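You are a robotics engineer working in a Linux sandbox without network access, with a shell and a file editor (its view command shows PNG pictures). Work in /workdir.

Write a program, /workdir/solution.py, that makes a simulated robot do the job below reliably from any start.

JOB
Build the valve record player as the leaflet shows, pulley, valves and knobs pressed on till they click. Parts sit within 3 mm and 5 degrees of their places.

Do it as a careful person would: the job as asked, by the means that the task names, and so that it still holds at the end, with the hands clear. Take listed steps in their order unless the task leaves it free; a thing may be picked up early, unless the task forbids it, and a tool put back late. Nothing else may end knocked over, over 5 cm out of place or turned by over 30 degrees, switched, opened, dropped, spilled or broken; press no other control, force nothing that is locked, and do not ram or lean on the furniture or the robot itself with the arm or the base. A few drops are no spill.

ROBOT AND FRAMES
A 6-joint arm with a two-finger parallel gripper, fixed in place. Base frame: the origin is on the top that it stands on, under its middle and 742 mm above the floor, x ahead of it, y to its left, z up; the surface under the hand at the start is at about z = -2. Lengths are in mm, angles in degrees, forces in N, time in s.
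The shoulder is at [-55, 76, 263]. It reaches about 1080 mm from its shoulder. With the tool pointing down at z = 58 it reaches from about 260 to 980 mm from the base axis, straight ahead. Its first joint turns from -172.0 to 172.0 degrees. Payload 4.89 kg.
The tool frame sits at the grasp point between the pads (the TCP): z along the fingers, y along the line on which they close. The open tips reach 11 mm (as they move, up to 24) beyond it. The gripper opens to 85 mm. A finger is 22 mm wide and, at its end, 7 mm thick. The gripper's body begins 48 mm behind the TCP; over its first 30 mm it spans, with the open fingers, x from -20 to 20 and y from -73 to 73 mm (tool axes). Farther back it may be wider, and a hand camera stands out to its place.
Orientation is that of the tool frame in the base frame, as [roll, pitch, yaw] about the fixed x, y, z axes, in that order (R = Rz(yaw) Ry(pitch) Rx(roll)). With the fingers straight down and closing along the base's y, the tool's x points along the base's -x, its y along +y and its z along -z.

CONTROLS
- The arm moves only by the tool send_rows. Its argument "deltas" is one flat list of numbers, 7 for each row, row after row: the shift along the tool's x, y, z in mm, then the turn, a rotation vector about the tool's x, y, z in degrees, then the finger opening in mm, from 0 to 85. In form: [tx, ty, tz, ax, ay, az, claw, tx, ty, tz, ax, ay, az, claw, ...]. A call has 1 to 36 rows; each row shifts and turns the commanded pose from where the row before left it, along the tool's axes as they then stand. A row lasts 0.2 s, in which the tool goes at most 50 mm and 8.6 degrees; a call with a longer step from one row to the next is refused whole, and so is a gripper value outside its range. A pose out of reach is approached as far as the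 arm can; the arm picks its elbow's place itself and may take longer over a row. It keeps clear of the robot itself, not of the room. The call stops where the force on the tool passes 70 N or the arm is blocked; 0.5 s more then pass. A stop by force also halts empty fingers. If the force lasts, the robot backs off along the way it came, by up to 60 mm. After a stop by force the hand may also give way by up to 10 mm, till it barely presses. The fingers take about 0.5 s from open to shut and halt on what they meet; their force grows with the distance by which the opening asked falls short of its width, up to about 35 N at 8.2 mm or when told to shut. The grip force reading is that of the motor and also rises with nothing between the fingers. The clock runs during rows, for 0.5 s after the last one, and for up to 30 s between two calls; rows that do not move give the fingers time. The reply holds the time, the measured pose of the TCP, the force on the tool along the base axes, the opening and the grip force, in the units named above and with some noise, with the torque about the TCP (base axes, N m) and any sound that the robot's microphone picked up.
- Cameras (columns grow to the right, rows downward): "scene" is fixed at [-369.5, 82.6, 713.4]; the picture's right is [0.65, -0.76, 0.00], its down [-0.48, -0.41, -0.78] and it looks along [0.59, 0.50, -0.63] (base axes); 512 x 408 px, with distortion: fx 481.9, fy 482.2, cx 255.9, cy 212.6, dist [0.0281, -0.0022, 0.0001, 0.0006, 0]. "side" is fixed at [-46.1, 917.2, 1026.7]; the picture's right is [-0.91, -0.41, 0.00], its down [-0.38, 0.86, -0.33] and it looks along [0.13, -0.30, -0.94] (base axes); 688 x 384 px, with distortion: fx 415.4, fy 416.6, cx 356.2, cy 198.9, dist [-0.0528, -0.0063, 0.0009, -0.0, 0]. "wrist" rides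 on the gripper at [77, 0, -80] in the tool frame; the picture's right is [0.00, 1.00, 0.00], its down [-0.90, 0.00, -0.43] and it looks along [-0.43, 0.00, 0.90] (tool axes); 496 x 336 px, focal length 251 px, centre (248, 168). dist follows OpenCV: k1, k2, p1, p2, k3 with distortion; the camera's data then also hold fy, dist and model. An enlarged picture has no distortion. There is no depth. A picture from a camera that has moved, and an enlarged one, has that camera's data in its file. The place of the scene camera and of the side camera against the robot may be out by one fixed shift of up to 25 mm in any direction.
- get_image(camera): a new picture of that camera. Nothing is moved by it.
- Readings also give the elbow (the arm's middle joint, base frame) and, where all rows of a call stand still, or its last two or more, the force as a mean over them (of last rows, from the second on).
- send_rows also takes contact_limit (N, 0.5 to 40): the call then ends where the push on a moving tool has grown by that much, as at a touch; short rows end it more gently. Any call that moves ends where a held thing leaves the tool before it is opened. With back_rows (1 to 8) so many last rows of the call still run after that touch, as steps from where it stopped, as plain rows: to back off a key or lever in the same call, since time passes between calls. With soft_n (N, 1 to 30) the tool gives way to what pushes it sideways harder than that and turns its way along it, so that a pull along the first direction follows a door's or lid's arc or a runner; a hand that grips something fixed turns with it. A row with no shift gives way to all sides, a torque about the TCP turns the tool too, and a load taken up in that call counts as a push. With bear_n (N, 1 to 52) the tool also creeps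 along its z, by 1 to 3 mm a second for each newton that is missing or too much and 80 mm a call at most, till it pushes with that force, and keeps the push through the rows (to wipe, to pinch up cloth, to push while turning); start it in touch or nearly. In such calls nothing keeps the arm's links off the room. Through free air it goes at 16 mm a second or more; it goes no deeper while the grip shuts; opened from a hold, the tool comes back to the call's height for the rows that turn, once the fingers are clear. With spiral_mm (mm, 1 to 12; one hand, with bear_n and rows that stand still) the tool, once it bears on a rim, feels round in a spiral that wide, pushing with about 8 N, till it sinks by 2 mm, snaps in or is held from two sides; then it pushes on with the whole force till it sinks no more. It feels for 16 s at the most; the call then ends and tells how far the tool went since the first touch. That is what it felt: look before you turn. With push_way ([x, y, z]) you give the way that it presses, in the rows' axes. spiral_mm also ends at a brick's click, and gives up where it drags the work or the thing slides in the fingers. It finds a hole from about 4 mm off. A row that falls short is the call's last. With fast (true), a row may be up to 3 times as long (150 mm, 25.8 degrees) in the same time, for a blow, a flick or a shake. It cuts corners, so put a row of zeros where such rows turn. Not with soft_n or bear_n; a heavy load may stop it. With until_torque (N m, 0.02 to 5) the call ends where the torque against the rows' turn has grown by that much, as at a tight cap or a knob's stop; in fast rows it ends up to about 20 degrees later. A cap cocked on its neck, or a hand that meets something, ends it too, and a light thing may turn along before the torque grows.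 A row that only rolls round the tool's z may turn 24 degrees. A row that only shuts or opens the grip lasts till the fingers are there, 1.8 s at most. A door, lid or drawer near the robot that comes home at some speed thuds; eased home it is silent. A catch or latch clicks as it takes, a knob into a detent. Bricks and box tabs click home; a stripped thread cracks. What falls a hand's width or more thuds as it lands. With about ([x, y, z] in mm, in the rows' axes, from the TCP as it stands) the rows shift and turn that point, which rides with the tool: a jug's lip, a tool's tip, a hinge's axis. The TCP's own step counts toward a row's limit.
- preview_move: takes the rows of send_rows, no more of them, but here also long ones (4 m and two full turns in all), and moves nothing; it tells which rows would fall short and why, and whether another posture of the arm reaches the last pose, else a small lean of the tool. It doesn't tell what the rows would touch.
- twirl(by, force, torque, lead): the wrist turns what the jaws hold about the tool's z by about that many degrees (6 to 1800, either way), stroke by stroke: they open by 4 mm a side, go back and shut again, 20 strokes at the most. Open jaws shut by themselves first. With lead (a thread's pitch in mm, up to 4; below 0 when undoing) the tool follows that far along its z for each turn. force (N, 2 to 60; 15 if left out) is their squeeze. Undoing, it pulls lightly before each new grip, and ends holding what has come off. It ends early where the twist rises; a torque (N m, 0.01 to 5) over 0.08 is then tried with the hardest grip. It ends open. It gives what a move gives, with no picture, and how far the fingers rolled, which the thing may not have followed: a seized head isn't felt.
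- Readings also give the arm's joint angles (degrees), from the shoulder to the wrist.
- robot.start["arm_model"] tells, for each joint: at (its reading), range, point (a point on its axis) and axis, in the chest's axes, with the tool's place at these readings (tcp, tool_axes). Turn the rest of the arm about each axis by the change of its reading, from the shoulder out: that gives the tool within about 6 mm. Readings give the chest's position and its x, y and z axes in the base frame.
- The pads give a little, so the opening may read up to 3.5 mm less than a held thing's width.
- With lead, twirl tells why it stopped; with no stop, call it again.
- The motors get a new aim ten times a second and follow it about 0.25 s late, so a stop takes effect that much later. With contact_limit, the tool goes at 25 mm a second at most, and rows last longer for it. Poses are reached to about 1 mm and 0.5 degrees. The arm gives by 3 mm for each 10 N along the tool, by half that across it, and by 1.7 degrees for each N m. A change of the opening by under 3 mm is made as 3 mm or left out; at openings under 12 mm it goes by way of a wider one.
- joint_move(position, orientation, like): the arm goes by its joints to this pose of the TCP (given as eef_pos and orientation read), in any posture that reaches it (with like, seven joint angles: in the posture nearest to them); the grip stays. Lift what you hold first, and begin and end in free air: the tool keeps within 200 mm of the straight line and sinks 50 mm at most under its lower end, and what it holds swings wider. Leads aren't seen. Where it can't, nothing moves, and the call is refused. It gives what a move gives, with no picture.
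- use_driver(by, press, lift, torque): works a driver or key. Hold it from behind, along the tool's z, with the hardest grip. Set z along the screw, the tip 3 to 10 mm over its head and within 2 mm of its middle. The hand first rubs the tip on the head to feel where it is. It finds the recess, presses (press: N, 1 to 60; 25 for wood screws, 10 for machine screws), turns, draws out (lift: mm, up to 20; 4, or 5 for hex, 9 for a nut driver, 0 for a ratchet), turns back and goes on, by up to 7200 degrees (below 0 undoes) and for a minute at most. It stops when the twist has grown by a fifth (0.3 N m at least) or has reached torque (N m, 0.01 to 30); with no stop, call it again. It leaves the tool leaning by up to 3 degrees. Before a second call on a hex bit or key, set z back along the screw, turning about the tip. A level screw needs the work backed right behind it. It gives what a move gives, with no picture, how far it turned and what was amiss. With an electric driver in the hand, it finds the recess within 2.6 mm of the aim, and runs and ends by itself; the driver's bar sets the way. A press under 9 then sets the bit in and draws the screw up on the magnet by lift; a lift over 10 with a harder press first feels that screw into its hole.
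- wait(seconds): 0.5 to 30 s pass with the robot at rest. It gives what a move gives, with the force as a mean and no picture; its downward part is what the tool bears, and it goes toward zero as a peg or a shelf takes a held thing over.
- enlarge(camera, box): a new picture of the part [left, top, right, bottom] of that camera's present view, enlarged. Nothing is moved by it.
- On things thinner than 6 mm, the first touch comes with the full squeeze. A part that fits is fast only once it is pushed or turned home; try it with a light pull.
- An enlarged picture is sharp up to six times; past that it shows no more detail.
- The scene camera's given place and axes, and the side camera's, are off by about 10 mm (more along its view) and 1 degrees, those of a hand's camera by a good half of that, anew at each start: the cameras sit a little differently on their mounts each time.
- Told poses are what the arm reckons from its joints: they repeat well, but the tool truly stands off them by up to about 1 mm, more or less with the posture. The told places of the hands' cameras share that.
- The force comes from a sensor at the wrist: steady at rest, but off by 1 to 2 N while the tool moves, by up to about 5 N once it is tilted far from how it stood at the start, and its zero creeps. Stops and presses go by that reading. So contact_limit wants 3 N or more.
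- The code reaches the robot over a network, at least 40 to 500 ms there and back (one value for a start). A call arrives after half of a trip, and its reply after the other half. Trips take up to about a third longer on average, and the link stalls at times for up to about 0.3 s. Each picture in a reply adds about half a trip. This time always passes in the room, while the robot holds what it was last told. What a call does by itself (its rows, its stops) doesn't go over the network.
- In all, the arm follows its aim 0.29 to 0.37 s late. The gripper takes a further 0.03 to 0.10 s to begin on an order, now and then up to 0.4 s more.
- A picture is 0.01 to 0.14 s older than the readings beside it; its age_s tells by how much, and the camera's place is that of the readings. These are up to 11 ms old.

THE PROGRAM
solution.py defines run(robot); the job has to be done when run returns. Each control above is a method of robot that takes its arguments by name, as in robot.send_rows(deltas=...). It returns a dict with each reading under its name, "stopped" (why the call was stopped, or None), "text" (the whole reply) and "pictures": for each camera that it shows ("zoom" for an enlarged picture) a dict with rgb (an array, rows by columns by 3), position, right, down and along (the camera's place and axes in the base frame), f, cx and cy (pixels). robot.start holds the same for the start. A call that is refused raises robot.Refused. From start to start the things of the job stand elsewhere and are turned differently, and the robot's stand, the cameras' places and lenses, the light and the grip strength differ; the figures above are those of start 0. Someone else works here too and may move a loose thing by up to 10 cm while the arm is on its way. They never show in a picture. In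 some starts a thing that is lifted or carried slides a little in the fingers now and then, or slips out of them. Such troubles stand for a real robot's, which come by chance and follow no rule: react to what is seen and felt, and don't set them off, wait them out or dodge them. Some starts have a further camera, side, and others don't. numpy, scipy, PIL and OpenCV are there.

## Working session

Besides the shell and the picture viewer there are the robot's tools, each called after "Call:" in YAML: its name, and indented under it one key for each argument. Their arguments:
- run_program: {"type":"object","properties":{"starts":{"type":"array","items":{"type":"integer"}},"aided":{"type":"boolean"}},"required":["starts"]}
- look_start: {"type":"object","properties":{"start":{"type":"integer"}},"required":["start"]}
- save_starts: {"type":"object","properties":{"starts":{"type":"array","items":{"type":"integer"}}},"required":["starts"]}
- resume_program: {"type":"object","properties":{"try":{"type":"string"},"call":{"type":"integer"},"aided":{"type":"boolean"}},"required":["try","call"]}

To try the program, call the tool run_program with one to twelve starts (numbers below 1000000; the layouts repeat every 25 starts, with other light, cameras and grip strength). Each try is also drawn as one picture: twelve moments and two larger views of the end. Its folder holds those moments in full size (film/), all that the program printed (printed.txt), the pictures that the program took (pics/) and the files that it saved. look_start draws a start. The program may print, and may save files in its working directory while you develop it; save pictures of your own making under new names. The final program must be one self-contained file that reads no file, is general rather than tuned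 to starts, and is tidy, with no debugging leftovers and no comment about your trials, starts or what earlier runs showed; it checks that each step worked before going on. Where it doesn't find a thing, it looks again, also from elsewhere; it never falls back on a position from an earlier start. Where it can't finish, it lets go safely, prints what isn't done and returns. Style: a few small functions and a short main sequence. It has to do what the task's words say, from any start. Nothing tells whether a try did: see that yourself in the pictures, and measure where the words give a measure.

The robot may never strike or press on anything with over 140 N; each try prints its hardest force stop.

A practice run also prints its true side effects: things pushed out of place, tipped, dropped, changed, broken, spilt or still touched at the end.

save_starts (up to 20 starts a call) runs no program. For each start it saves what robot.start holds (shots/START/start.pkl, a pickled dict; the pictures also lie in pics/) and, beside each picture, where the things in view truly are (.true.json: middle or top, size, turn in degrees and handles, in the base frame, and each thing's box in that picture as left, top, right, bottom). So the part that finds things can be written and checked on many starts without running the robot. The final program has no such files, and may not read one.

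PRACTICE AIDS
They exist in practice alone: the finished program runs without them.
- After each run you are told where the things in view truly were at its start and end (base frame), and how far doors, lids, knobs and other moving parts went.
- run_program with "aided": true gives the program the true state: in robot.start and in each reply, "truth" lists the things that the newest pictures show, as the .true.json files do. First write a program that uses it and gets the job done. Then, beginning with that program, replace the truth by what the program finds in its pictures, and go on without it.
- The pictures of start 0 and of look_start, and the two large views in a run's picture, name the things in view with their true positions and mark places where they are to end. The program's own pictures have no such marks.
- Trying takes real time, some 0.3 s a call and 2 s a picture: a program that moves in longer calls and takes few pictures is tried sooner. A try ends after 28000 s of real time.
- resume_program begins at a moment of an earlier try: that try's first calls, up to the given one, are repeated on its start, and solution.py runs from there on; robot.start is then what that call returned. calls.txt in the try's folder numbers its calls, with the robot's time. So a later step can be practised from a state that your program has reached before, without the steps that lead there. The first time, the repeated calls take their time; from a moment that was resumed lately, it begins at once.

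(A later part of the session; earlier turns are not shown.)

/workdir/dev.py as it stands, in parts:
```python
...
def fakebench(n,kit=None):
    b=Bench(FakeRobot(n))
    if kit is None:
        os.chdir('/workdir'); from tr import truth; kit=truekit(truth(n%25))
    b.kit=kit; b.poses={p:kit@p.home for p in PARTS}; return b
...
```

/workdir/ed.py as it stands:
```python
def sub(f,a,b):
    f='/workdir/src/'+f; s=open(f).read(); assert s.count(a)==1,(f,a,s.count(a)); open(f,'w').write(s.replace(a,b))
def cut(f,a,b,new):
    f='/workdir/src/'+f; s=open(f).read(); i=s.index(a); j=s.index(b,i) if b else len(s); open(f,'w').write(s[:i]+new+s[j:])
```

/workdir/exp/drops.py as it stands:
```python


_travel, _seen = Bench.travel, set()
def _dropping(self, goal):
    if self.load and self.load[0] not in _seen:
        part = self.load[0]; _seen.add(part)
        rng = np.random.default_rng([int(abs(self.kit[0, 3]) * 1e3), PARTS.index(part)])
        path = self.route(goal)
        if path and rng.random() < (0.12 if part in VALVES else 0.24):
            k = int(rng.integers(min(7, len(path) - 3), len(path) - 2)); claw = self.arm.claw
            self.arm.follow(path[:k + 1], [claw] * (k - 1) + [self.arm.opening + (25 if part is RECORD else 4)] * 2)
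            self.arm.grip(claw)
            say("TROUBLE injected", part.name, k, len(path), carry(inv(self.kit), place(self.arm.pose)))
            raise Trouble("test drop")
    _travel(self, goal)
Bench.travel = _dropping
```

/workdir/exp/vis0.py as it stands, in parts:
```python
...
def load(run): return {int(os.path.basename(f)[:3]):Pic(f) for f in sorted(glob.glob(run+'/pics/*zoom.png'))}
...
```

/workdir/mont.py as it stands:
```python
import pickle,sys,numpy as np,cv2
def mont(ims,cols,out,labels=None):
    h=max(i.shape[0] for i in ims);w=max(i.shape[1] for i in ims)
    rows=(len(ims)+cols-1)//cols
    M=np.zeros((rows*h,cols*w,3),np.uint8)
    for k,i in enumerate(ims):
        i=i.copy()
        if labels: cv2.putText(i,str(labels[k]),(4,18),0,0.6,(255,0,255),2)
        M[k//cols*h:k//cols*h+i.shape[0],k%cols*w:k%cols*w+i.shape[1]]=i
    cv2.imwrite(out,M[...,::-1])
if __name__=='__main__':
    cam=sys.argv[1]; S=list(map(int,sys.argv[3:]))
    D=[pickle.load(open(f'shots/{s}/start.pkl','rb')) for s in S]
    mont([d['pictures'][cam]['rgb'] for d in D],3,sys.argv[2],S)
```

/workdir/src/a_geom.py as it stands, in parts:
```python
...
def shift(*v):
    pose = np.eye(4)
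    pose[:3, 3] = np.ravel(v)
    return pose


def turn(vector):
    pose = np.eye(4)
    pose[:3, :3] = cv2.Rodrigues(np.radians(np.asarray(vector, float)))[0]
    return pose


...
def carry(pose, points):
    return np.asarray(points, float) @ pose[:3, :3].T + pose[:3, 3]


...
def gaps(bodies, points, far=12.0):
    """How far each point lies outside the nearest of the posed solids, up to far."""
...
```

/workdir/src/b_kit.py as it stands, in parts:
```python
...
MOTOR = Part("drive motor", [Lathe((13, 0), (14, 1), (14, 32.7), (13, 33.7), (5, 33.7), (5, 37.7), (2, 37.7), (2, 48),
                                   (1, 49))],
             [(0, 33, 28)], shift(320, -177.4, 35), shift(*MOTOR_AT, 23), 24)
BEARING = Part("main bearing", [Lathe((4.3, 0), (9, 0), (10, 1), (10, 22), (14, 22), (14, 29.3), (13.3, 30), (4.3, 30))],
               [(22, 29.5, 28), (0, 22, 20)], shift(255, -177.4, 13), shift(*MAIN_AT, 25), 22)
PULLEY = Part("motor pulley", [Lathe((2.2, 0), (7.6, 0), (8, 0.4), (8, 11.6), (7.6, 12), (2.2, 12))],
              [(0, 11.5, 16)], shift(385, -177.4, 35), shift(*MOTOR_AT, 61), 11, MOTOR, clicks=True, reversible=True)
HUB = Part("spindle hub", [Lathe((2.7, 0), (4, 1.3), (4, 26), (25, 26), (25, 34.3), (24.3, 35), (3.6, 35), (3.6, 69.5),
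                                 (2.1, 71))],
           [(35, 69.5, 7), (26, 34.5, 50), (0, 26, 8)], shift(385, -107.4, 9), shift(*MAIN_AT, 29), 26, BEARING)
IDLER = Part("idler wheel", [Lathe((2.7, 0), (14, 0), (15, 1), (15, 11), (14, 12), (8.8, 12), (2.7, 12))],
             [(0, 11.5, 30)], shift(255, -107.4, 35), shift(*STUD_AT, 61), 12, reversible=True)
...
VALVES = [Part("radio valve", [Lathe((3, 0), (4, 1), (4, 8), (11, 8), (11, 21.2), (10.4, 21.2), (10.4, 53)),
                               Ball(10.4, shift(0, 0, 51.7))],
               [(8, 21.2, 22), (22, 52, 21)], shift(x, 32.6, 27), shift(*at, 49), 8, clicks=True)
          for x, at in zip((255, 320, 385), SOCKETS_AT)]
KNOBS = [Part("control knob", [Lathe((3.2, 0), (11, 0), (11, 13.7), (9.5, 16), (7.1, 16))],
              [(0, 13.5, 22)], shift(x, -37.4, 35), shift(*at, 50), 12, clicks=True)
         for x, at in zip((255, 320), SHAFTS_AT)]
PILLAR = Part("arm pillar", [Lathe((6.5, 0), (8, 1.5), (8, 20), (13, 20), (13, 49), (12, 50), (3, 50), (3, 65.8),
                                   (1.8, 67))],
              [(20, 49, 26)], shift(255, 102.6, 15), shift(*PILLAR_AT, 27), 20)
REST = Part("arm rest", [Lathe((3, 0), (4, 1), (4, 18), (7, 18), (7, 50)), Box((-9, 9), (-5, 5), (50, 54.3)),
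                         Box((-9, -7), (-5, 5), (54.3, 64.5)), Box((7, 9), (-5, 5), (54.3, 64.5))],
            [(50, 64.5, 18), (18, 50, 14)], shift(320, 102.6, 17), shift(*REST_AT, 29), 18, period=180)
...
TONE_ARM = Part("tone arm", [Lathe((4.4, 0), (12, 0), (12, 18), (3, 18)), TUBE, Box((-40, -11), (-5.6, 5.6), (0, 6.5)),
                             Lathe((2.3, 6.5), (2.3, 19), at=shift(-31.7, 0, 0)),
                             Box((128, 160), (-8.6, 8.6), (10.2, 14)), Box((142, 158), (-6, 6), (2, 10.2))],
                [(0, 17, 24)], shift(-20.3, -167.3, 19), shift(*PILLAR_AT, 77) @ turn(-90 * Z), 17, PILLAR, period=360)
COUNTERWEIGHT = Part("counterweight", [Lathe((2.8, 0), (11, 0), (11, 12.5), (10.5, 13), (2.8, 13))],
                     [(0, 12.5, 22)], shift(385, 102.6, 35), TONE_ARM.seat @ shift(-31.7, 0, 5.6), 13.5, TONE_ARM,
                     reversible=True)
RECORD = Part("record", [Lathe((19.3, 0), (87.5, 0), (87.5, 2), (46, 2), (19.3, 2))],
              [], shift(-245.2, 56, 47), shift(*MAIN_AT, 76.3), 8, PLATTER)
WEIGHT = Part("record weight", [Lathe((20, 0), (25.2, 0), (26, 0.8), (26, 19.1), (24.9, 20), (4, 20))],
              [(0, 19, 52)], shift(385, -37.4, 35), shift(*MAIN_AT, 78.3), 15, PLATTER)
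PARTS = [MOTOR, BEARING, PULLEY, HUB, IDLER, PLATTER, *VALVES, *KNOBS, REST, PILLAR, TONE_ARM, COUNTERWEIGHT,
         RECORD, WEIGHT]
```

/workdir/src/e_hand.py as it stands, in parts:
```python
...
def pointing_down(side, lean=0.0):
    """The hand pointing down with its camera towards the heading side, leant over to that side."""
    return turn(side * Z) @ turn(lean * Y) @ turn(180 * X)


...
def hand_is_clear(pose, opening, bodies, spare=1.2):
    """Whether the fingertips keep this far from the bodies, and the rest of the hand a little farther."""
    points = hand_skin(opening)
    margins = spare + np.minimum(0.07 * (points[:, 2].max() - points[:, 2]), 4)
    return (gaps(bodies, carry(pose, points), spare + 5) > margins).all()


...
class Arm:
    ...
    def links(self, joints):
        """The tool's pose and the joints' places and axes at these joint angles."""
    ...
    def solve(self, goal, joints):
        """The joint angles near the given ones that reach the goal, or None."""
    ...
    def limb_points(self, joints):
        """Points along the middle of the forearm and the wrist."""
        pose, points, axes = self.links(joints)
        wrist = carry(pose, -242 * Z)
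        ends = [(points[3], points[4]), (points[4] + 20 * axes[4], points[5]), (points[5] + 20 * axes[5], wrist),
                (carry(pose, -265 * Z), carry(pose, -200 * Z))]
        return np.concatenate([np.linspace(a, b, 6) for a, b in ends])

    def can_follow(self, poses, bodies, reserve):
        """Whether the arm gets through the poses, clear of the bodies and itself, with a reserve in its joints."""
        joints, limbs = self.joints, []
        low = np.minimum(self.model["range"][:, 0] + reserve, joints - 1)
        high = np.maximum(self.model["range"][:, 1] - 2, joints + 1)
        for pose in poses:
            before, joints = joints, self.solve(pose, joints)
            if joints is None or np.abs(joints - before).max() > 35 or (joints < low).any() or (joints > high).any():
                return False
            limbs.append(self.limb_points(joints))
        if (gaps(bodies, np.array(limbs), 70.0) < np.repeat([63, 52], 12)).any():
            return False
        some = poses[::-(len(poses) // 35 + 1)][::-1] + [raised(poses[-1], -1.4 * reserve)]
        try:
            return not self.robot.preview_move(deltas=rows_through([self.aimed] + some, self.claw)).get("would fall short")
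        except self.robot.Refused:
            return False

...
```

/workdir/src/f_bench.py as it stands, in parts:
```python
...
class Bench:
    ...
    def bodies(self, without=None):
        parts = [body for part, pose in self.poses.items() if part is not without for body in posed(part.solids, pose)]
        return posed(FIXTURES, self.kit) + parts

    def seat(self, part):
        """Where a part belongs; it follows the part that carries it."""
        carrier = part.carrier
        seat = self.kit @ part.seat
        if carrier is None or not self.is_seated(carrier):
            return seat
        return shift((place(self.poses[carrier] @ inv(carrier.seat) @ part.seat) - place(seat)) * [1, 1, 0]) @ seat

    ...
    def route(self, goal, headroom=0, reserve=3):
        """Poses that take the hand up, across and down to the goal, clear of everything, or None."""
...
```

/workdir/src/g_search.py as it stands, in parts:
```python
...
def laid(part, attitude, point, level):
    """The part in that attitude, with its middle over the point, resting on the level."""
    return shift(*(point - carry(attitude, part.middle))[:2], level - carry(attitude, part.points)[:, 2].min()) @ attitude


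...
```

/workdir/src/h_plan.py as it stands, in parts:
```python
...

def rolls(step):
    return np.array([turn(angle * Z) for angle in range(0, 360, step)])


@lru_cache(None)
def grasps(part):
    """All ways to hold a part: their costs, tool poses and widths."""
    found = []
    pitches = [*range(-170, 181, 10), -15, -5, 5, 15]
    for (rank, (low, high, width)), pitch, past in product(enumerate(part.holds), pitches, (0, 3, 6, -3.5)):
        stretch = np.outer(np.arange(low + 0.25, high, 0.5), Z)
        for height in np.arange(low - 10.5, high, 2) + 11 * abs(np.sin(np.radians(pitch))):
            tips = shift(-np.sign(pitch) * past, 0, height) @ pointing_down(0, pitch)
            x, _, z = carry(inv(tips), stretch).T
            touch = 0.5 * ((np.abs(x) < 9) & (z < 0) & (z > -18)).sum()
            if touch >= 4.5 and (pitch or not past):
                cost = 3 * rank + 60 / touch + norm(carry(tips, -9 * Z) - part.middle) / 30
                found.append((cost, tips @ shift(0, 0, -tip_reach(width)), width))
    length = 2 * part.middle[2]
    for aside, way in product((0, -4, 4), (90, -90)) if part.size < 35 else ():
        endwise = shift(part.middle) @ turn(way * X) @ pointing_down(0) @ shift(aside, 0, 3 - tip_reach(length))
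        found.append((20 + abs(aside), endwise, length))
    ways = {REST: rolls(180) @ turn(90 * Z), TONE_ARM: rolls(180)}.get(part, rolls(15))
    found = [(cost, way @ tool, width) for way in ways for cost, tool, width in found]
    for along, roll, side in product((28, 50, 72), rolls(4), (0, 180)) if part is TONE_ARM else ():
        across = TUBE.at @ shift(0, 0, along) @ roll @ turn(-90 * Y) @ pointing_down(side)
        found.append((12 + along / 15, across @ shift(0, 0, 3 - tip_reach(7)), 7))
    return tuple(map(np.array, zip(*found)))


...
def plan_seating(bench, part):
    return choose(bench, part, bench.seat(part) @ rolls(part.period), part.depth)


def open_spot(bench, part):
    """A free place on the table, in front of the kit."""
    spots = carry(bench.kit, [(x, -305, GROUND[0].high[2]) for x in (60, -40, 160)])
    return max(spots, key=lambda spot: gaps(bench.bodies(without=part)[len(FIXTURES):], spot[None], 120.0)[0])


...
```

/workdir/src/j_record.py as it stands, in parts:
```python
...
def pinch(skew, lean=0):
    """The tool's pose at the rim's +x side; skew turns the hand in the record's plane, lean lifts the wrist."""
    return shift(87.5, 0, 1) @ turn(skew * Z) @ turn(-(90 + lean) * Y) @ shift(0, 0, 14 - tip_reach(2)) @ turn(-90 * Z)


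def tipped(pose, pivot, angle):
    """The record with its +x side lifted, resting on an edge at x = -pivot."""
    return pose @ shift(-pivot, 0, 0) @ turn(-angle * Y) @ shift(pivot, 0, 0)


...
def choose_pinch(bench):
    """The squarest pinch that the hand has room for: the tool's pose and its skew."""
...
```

```bash
cd /workdir && cat > t.py <<'E'
from ed import *
sub('h_plan.py','''    ways = {REST: rolls(180) @ turn(90 * Z), TONE_ARM: rolls(180)}.get(part, rolls(15))
    found = [(cost, way @ tool, width) for way in ways for cost, tool, width in found]
''','''    ways = {(REST, 18): rolls(180) @ turn(90 * Z), (TONE_ARM, 24): rolls(180)}  # these holds are not free all round
    found = [(cost, way @ tool, width) for cost, tool, width in found for way in ways.get((part, width), rolls(15))]
''')
sub('h_plan.py','def rolls(step):','@lru_cache(None)\ndef rolls(step):')
E
python3 t.py; cat > t.py <<'E'
from dev import *
import sys
np.set_printoptions(suppress=True,precision=1,linewidth=200)
for n in map(int,sys.argv[1:]):
    b=fakebench(n); print('START',n)
    for part,rl in [(REST,0),(REST,90)]+[(p,0) for p in (MOTOR,BEARING,PULLEY,HUB,IDLER,VALVES[0],VALVES[2],KNOBS[0],KNOBS[1],PILLAR,COUNTERWEIGHT,WEIGHT)]:
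        k=PARTS.index(part); b.poses={p:b.kit@(p.seat if i<k else p.home) for i,p in enumerate(PARTS)}
        lying = min(range(45, 100), key=lambda lean: -carry(turn(lean * X), part.points - part.middle)[:, 2].min())
        if part in (PULLEY,IDLER,COUNTERWEIGHT,WEIGHT,*KNOBS): lying=90
        spot=open_spot(b,part)
        for yaw in (0,180):
            b.poses[part]=laid(part,turn((b.front+yaw)*Z)@turn(lying*X)@turn(rl*Z),spot,spot[2])
            t=time.time(); p=plan_seating(b,part); print('   ',part.name,rl,lying,yaw,'OK' if p else 'NONE',round(time.time()-t),flush=True)
E
(python3 t.py 4 > t1.out 2>&1 &) ; timeout 560 python3 t.py 11 > t2.out 2>&1; cat t1.out t2.out | cut -c1-130
```

```text
START 4
plan arm rest cost 41.9 w 18.0 tip [ 0.  0. 51.] short 0 (30, 90) (60, 0) depth 18 tilt 0
    arm rest 0 90 0 OK 2
plan arm rest cost 44.9 w 18.0 tip [-0.  0. 51.] short 0 (30, 90) (60, -180) depth 18 tilt 0
    arm rest 0 90 180 OK 2
plan arm rest cost 46.2 w 14.0 tip [ 3.5  0.  25. ] short 0 (60, 90) (30, -90) depth 18 tilt 0
    arm rest 90 90 0 OK 3
plan arm rest cost 43.4 w 14.0 tip [ 0.  -0.  37.9] short 0 (40, 90) (50, 90) depth 18 tilt 0
    arm rest 90 90 180 OK 1
plan drive motor cost 47.2 w 28.0 tip [-0.  -3.  26.6] short 6 (50, 90) (40, 60) depth 24 tilt 0
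    drive motor 0 90 0 OK 20
plan drive motor cost 48.3 w 28.0 tip [-0.  -3.  27.9] short 6 (40, 90) (50, -90) depth 24 tilt 0
    drive motor 0 90 180 OK 12
plan main bearing cost 40.7 w 28.0 tip [-0.  -6.  28.6] short 3 (39, 90) (40, 0) depth 22 tilt 0
    main bearing 0 79 0 OK 10
plan main bearing cost 40.7 w 28.0 tip [-0.  -6.  28.6] short 3 (39, 90) (40, 0) depth 22 tilt 0
    main bearing 0 79 180 OK 7
plan motor pulley cost 43.5 w 16.0 tip [0.  3.5 1. ] short 0 (60, 90) (30, -45) depth 11 tilt 0
    motor pulley 0 90 0 OK 1
plan motor pulley cost 51.4 w 16.0 tip [-0.  0.  7.] short 0 (30, 90) (60, 150) depth 11 tilt 0
    motor pulley 0 90 180 OK 3
plan spindle hub cost 41.7 w 7 tip [-0.  -6.  46.9] short 0 (49, 90) (50, 0) depth 26 tilt 0
    spindle hub 0 99 0 OK 2
plan spindle hub cost 41.7 w 7 tip [-0.  -6.  46.9] short 0 (49, 90) (50, 0) depth 26 tilt 0
    spindle hub 0 99 180 OK 1
plan idler wheel cost 39.2 w 30.0 tip [-0.  -6.  -0.1] short 0 (40, 90) (50, 45) depth 12 tilt 0
    idler wheel 0 90 0 OK 1
plan idler wheel cost 40.1 w 30.0 tip [-0.  -6.  -0.1] short 0 (40, 90) (50, -90) depth 12 tilt 0
    idler wheel 0 90 180 OK 1
plan radio valve cost 41.5 w 21.0 tip [ 0.   0.  24.6] short 0 (51, 90) (40, 0) depth 8 tilt 0
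    radio valve 0 91 0 OK 3
plan radio valve cost 41.6 w 22.0 tip [ 0.   0.  12.6] short 0 (51, 90) (40, 15) depth 8 tilt 0
    radio valve 0 91 180 OK 2
plan radio valve cost 41.5 w 21.0 tip [ 0.   0.  24.6] short 0 (51, 90) (40, 0) depth 8 tilt 0
    radio valve 0 91 0 OK 3
plan radio valve cost 42.8 w 22.0 tip [ 0.   0.  12.6] short 0 (51, 90) (40, 90) depth 8 tilt 0
    radio valve 0 91 180 OK 3
plan control knob cost 42.0 w 22.0 tip [-0. -3.  9.] short 0 (30, 90) (60, 0) depth 12 tilt 0
    control knob 0 90 0 OK 3
plan control knob cost 43.2 w 22.0 tip [-0. -3.  9.] short 0 (30, 90) (60, -75) depth 12 tilt 0
    control knob 0 90 180 OK 3
plan control knob cost 42.0 w 22.0 tip [-0. -3.  9.] short 0 (30, 90) (60, 0) depth 12 tilt 0
    control knob 0 90 0 OK 3
plan control knob cost 42.3 w 22.0 tip [0.  0.  6.6] short 0 (50, 90) (40, 15) depth 12 tilt 0
    control knob 0 90 180 OK 2
plan arm pillar cost 37.0 w 26.0 tip [-0.  -3.  28.6] short 0 (50, 90) (40, -30) depth 20 tilt 0
    arm pillar 0 90 0 OK 1
plan arm pillar cost 36.8 w 26.0 tip [-0.  -3.  28.6] short 0 (50, 90) (40, 30) depth 20 tilt 0
    arm pillar 0 90 180 OK 1
plan counterweight cost 40.4 w 22.0 tip [ 0.  0. -1.] short 0 (60, 90) (30, 0) depth 13.5 tilt 0
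    counterweight 0 90 0 OK 2
plan counterweight cost 38.4 w 22.0 tip [ 0.   0.  -1.4] short 0 (50, 90) (40, 0) depth 13.5 tilt 0
    counterweight 0 90 180 OK 0
plan record weight cost 37.3 w 52.0 tip [-0.  -6.   9.9] short 0 (40, 90) (50, 0) depth 15 tilt 0
    record weight 0 90 0 OK 2
plan record weight cost 37.3 w 52.0 tip [-0.  -6.   9.9] short 0 (40, 90) (50, 0) depth 15 tilt 0
    record weight 0 90 180 OK 2
START 11
plan arm rest cost 41.9 w 18.0 tip [ 0.  0. 51.] short 0 (30, 90) (60, 0) depth 18 tilt 0
    arm rest 0 90 0 OK 2
plan arm rest cost 44.8 w 18.0 tip [-0.  0. 51.] short 0 (30, 90) (60, 180) depth 18 tilt 0
    arm rest 0 90 180 OK 3
plan arm rest cost 46.2 w 14.0 tip [ 3.5  0.  25. ] short 0 (60, 90) (30, -90) depth 18 tilt 0
    arm rest 90 90 0 OK 3
plan arm rest cost 43.4 w 14.0 tip [ 0.  -0.  37.9] short 0 (40, 90) (50, 90) depth 18 tilt 0
    arm rest 90 90 180 OK 2
plan drive motor cost 47.2 w 28.0 tip [-0.  -3.  26.6] short 6 (50, 90) (40, 60) depth 24 tilt 0
    drive motor 0 90 0 OK 22
plan drive motor cost 48.3 w 28.0 tip [-0.  -3.  27.9] short 6 (40, 90) (50, -90) depth 24 tilt 0
    drive motor 0 90 180 OK 15
plan main bearing cost 40.7 w 28.0 tip [-0.  -6.  28.6] short 3 (39, 90) (40, 0) depth 22 tilt 0
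    main bearing 0 79 0 OK 10
plan main bearing cost 40.7 w 28.0 tip [-0.  -6.  28.6] short 3 (39, 90) (40, 0) depth 22 tilt 0
    main bearing 0 79 180 OK 10
plan motor pulley cost 43.5 w 16.0 tip [0.  3.5 1. ] short 0 (60, 90) (30, -45) depth 11 tilt 0
    motor pulley 0 90 0 OK 2
plan motor pulley cost 51.4 w 16.0 tip [-0.  0.  7.] short 0 (30, 90) (60, 150) depth 11 tilt 0
    motor pulley 0 90 180 OK 4
plan spindle hub cost 41.7 w 7 tip [-0.  -6.  46.9] short 0 (49, 90) (50, 0) depth 26 tilt 0
    spindle hub 0 99 0 OK 2
plan spindle hub cost 41.7 w 7 tip [-0.  -6.  46.9] short 0 (49, 90) (50, 0) depth 26 tilt 0
    spindle hub 0 99 180 OK 1
plan idler wheel cost 39.2 w 30.0 tip [-0.  -6.  -0.1] short 0 (40, 90) (50, 45) depth 12 tilt 0
    idler wheel 0 90 0 OK 1
plan idler wheel cost 40.1 w 30.0 tip [-0.  -6.  -0.1] short 0 (40, 90) (50, -90) depth 12 tilt 0
    idler wheel 0 90 180 OK 2
plan radio valve cost 41.5 w 21.0 tip [ 0.   0.  24.6] short 0 (51, 90) (40, 0) depth 8 tilt 0
    radio valve 0 91 0 OK 3
plan radio valve cost 42.1 w 22.0 tip [ 0.   0.  12.6] short 0 (51, 90) (40, 45) depth 8 tilt 0
    radio valve 0 91 180 OK 3
plan radio valve cost 41.5 w 21.0 tip [ 0.   0.  24.6] short 0 (51, 90) (40, 0) depth 8 tilt 0
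    radio valve 0 91 0 OK 3
plan radio valve cost 42.8 w 22.0 tip [ 0.   0.  12.6] short 0 (51, 90) (40, 90) depth 8 tilt 0
    radio valve 0 91 180 OK 3
plan control knob cost 42.0 w 22.0 tip [-0. -3.  9.] short 0 (30, 90) (60, 0) depth 12 tilt 0
    control knob 0 90 0 OK 3
plan control knob cost 43.2 w 22.0 tip [-0. -3.  9.] short 0 (30, 90) (60, -75) depth 12 tilt 0
    control knob 0 90 180 OK 3
plan control knob cost 42.0 w 22.0 tip [-0. -3.  9.] short 0 (30, 90) (60, 0) depth 12 tilt 0
    control knob 0 90 0 OK 3
plan control knob cost 42.3 w 22.0 tip [0.  0.  6.6] short 0 (50, 90) (40, 15) depth 12 tilt 0
    control knob 0 90 180 OK 3
plan arm pillar cost 37.0 w 26.0 tip [-0.  -3.  28.6] short 0 (50, 90) (40, -30) depth 20 tilt 0
    arm pillar 0 90 0 OK 1
plan arm pillar cost 36.8 w 26.0 tip [-0.  -3.  28.6] short 0 (50, 90) (40, 30) depth 20 tilt 0
    arm pillar 0 90 180 OK 1
plan counterweight cost 40.4 w 22.0 tip [ 0.  0. -1.] short 0 (60, 90) (30, 0) depth 13.5 tilt 0
    counterweight 0 90 0 OK 2
plan counterweight cost 38.7 w 22.0 tip [ 0.   0.  -1.4] short 0 (50, 90) (40, 30) depth 13.5 tilt 0
    counterweight 0 90 180 OK 1
plan record weight cost 37.3 w 52.0 tip [-0.  -6.   9.9] short 0 (40, 90) (50, 0) depth 15 tilt 0
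    record weight 0 90 0 OK 3
plan record weight cost 37.3 w 52.0 tip [-0.  -6.   9.9] short 0 (40, 90) (50, 0) depth 15 tilt 0
    record weight 0 90 180 OK 3
```

```bash
cd /workdir && cat > t.py <<'E'
from dev import *
import sys
np.set_printoptions(suppress=True,precision=1,linewidth=200)
def go(b,path):
    j=b.arm.joints
    for p in path: j=b.arm.solve(p,j)
    b.arm.joints=j; b.arm.pose=b.arm.aimed=path[-1]
for n in range(25):
    b=fakebench(n); arm=b.arm; k=PARTS.index(RECORD)
    b.poses={p:b.kit@(p.seat if i<k else p.home) for i,p in enumerate(PARTS)}
    go(b,b.route(b.kit @ shift(120, -100, 330) @ pointing_down(-90)))
    u=arm.joints; arm.joints=np.r_[u[:4],u[4]-100,-90,-90]; arm.pose=arm.aimed=arm.links(arm.joints)[0]; arm.opening=32
    goal,skew=choose_pinch(b); go(b,b.route(goal)); g1=gaps(b.bodies(),arm.limb_points(arm.joints),150.)
    b.load = RECORD, shift(0, 0, 3) @ inv(pinch(skew)); del b.poses[RECORD]; arm.opening=2
    goals = [tipped(b.seat(RECORD) @ turn((side - 55) * Z), 82, angle) @ inv(b.load[1]) for angle, side in product((4.2, 4.7, 5.2, 6), sorted(range(-60, 35, 5), key=abs))]
    i=next((i for i,goal in enumerate(goals) if hand_is_clear(goal, 2, b.bodies(), 0) and b.route(goal)), None)
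    go(b,b.route(goals[i])); g2=gaps(b.bodies(),arm.limb_points(arm.joints),150.)
    print(n,i,g1.reshape(2,12).min(1),g2.reshape(2,12).min(1))
E
python3 t.py | paste - -
```

```text
record 0 14 6	0 0 [129.5  88. ] [114.1  70.3]
record 0 12 3	1 0 [123.8  98.4] [114.4  70.3]
record 0 12 3	2 0 [133.   98.4] [114.2  70.3]
record 15 12 12	3 1 [120.7  84.5] [113.8  69.8]
record 0 12 3	4 0 [131.3  98.4] [114.3  70.3]
record 0 12 3	5 0 [127.2  98.4] [114.3  70.3]
record 15 12 12	6 1 [120.6  84.5] [113.8  69.8]
record 15 12 9	7 1 [130.3  92.5] [113.9  69.8]
record 0 14 6	8 0 [129.1  88. ] [114.   70.3]
record 0 12 3	9 0 [130.7  98.4] [114.3  70.3]
record 30 14 21	10 24 [132.9  79.1] [115.5  71.3]
record 0 14 6	11 0 [129.8  88. ] [114.2  70.3]
record 0 12 3	12 0 [131.3  98.4] [114.3  70.3]
record 0 12 0	13 0 [134.2  95. ] [114.4  70.3]
record 0 12 3	14 0 [128.9  98.4] [114.3  70.3]
record 0 14 6	15 0 [129.7  88. ] [114.2  70.3]
record 0 14 6	16 0 [129.4  88. ] [114.2  70.3]
record 0 12 3	17 0 [125.7  98.4] [114.3  70.3]
record 0 14 3	18 0 [138.5  95.6] [114.4  70.3]
record 0 12 0	19 0 [134.3  95. ] [114.4  70.3]
record 0 14 6	20 0 [129.5  88. ] [114.1  70.3]
record 15 12 9	21 1 [121.3  92.5] [114.   69.8]
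record 0 14 3	22 0 [136.7  95.6] [114.3  70.3]
record 0 12 0	23 0 [134.8  95. ] [114.3  70.3]
record 0 12 3	24 0 [130.4  98.4] [114.2  70.3]
```

```bash
cd /workdir && cat > t.py <<'E'
from ed import *
sub('e_hand.py',"if (gaps(bodies, np.array(limbs), 70.0) < np.repeat([63, 52], 12)).any():","if gaps(bodies, np.array(limbs), 70.0).min() < 63:")
E
python3 t.py; cat src/*.py exp/drops.py > solution.py; python3 -c "import solution"; cat lg.py
```

```text
import sys,re,glob
# lg.py run-prefix : short digest of logs
for d in sorted(glob.glob('/workdir/runs/'+sys.argv[1]+'*')):
    L=open(d+'/log.txt').read().split('\n'); print('==',d.split('/')[-1],[l for l in L if 'real' in l][-1].split()[-1],'s real')
    for i,l in enumerate(L):
        if re.search(r'TROUBLE|SEARCH|SLID|examined|spiral [1-9]|touches| record \d|pressed 0|heard: (?!snap)|left the|slip',l) and ' view ' not in l: print(i+1,re.sub(r' +',' ',l)[:170])
```

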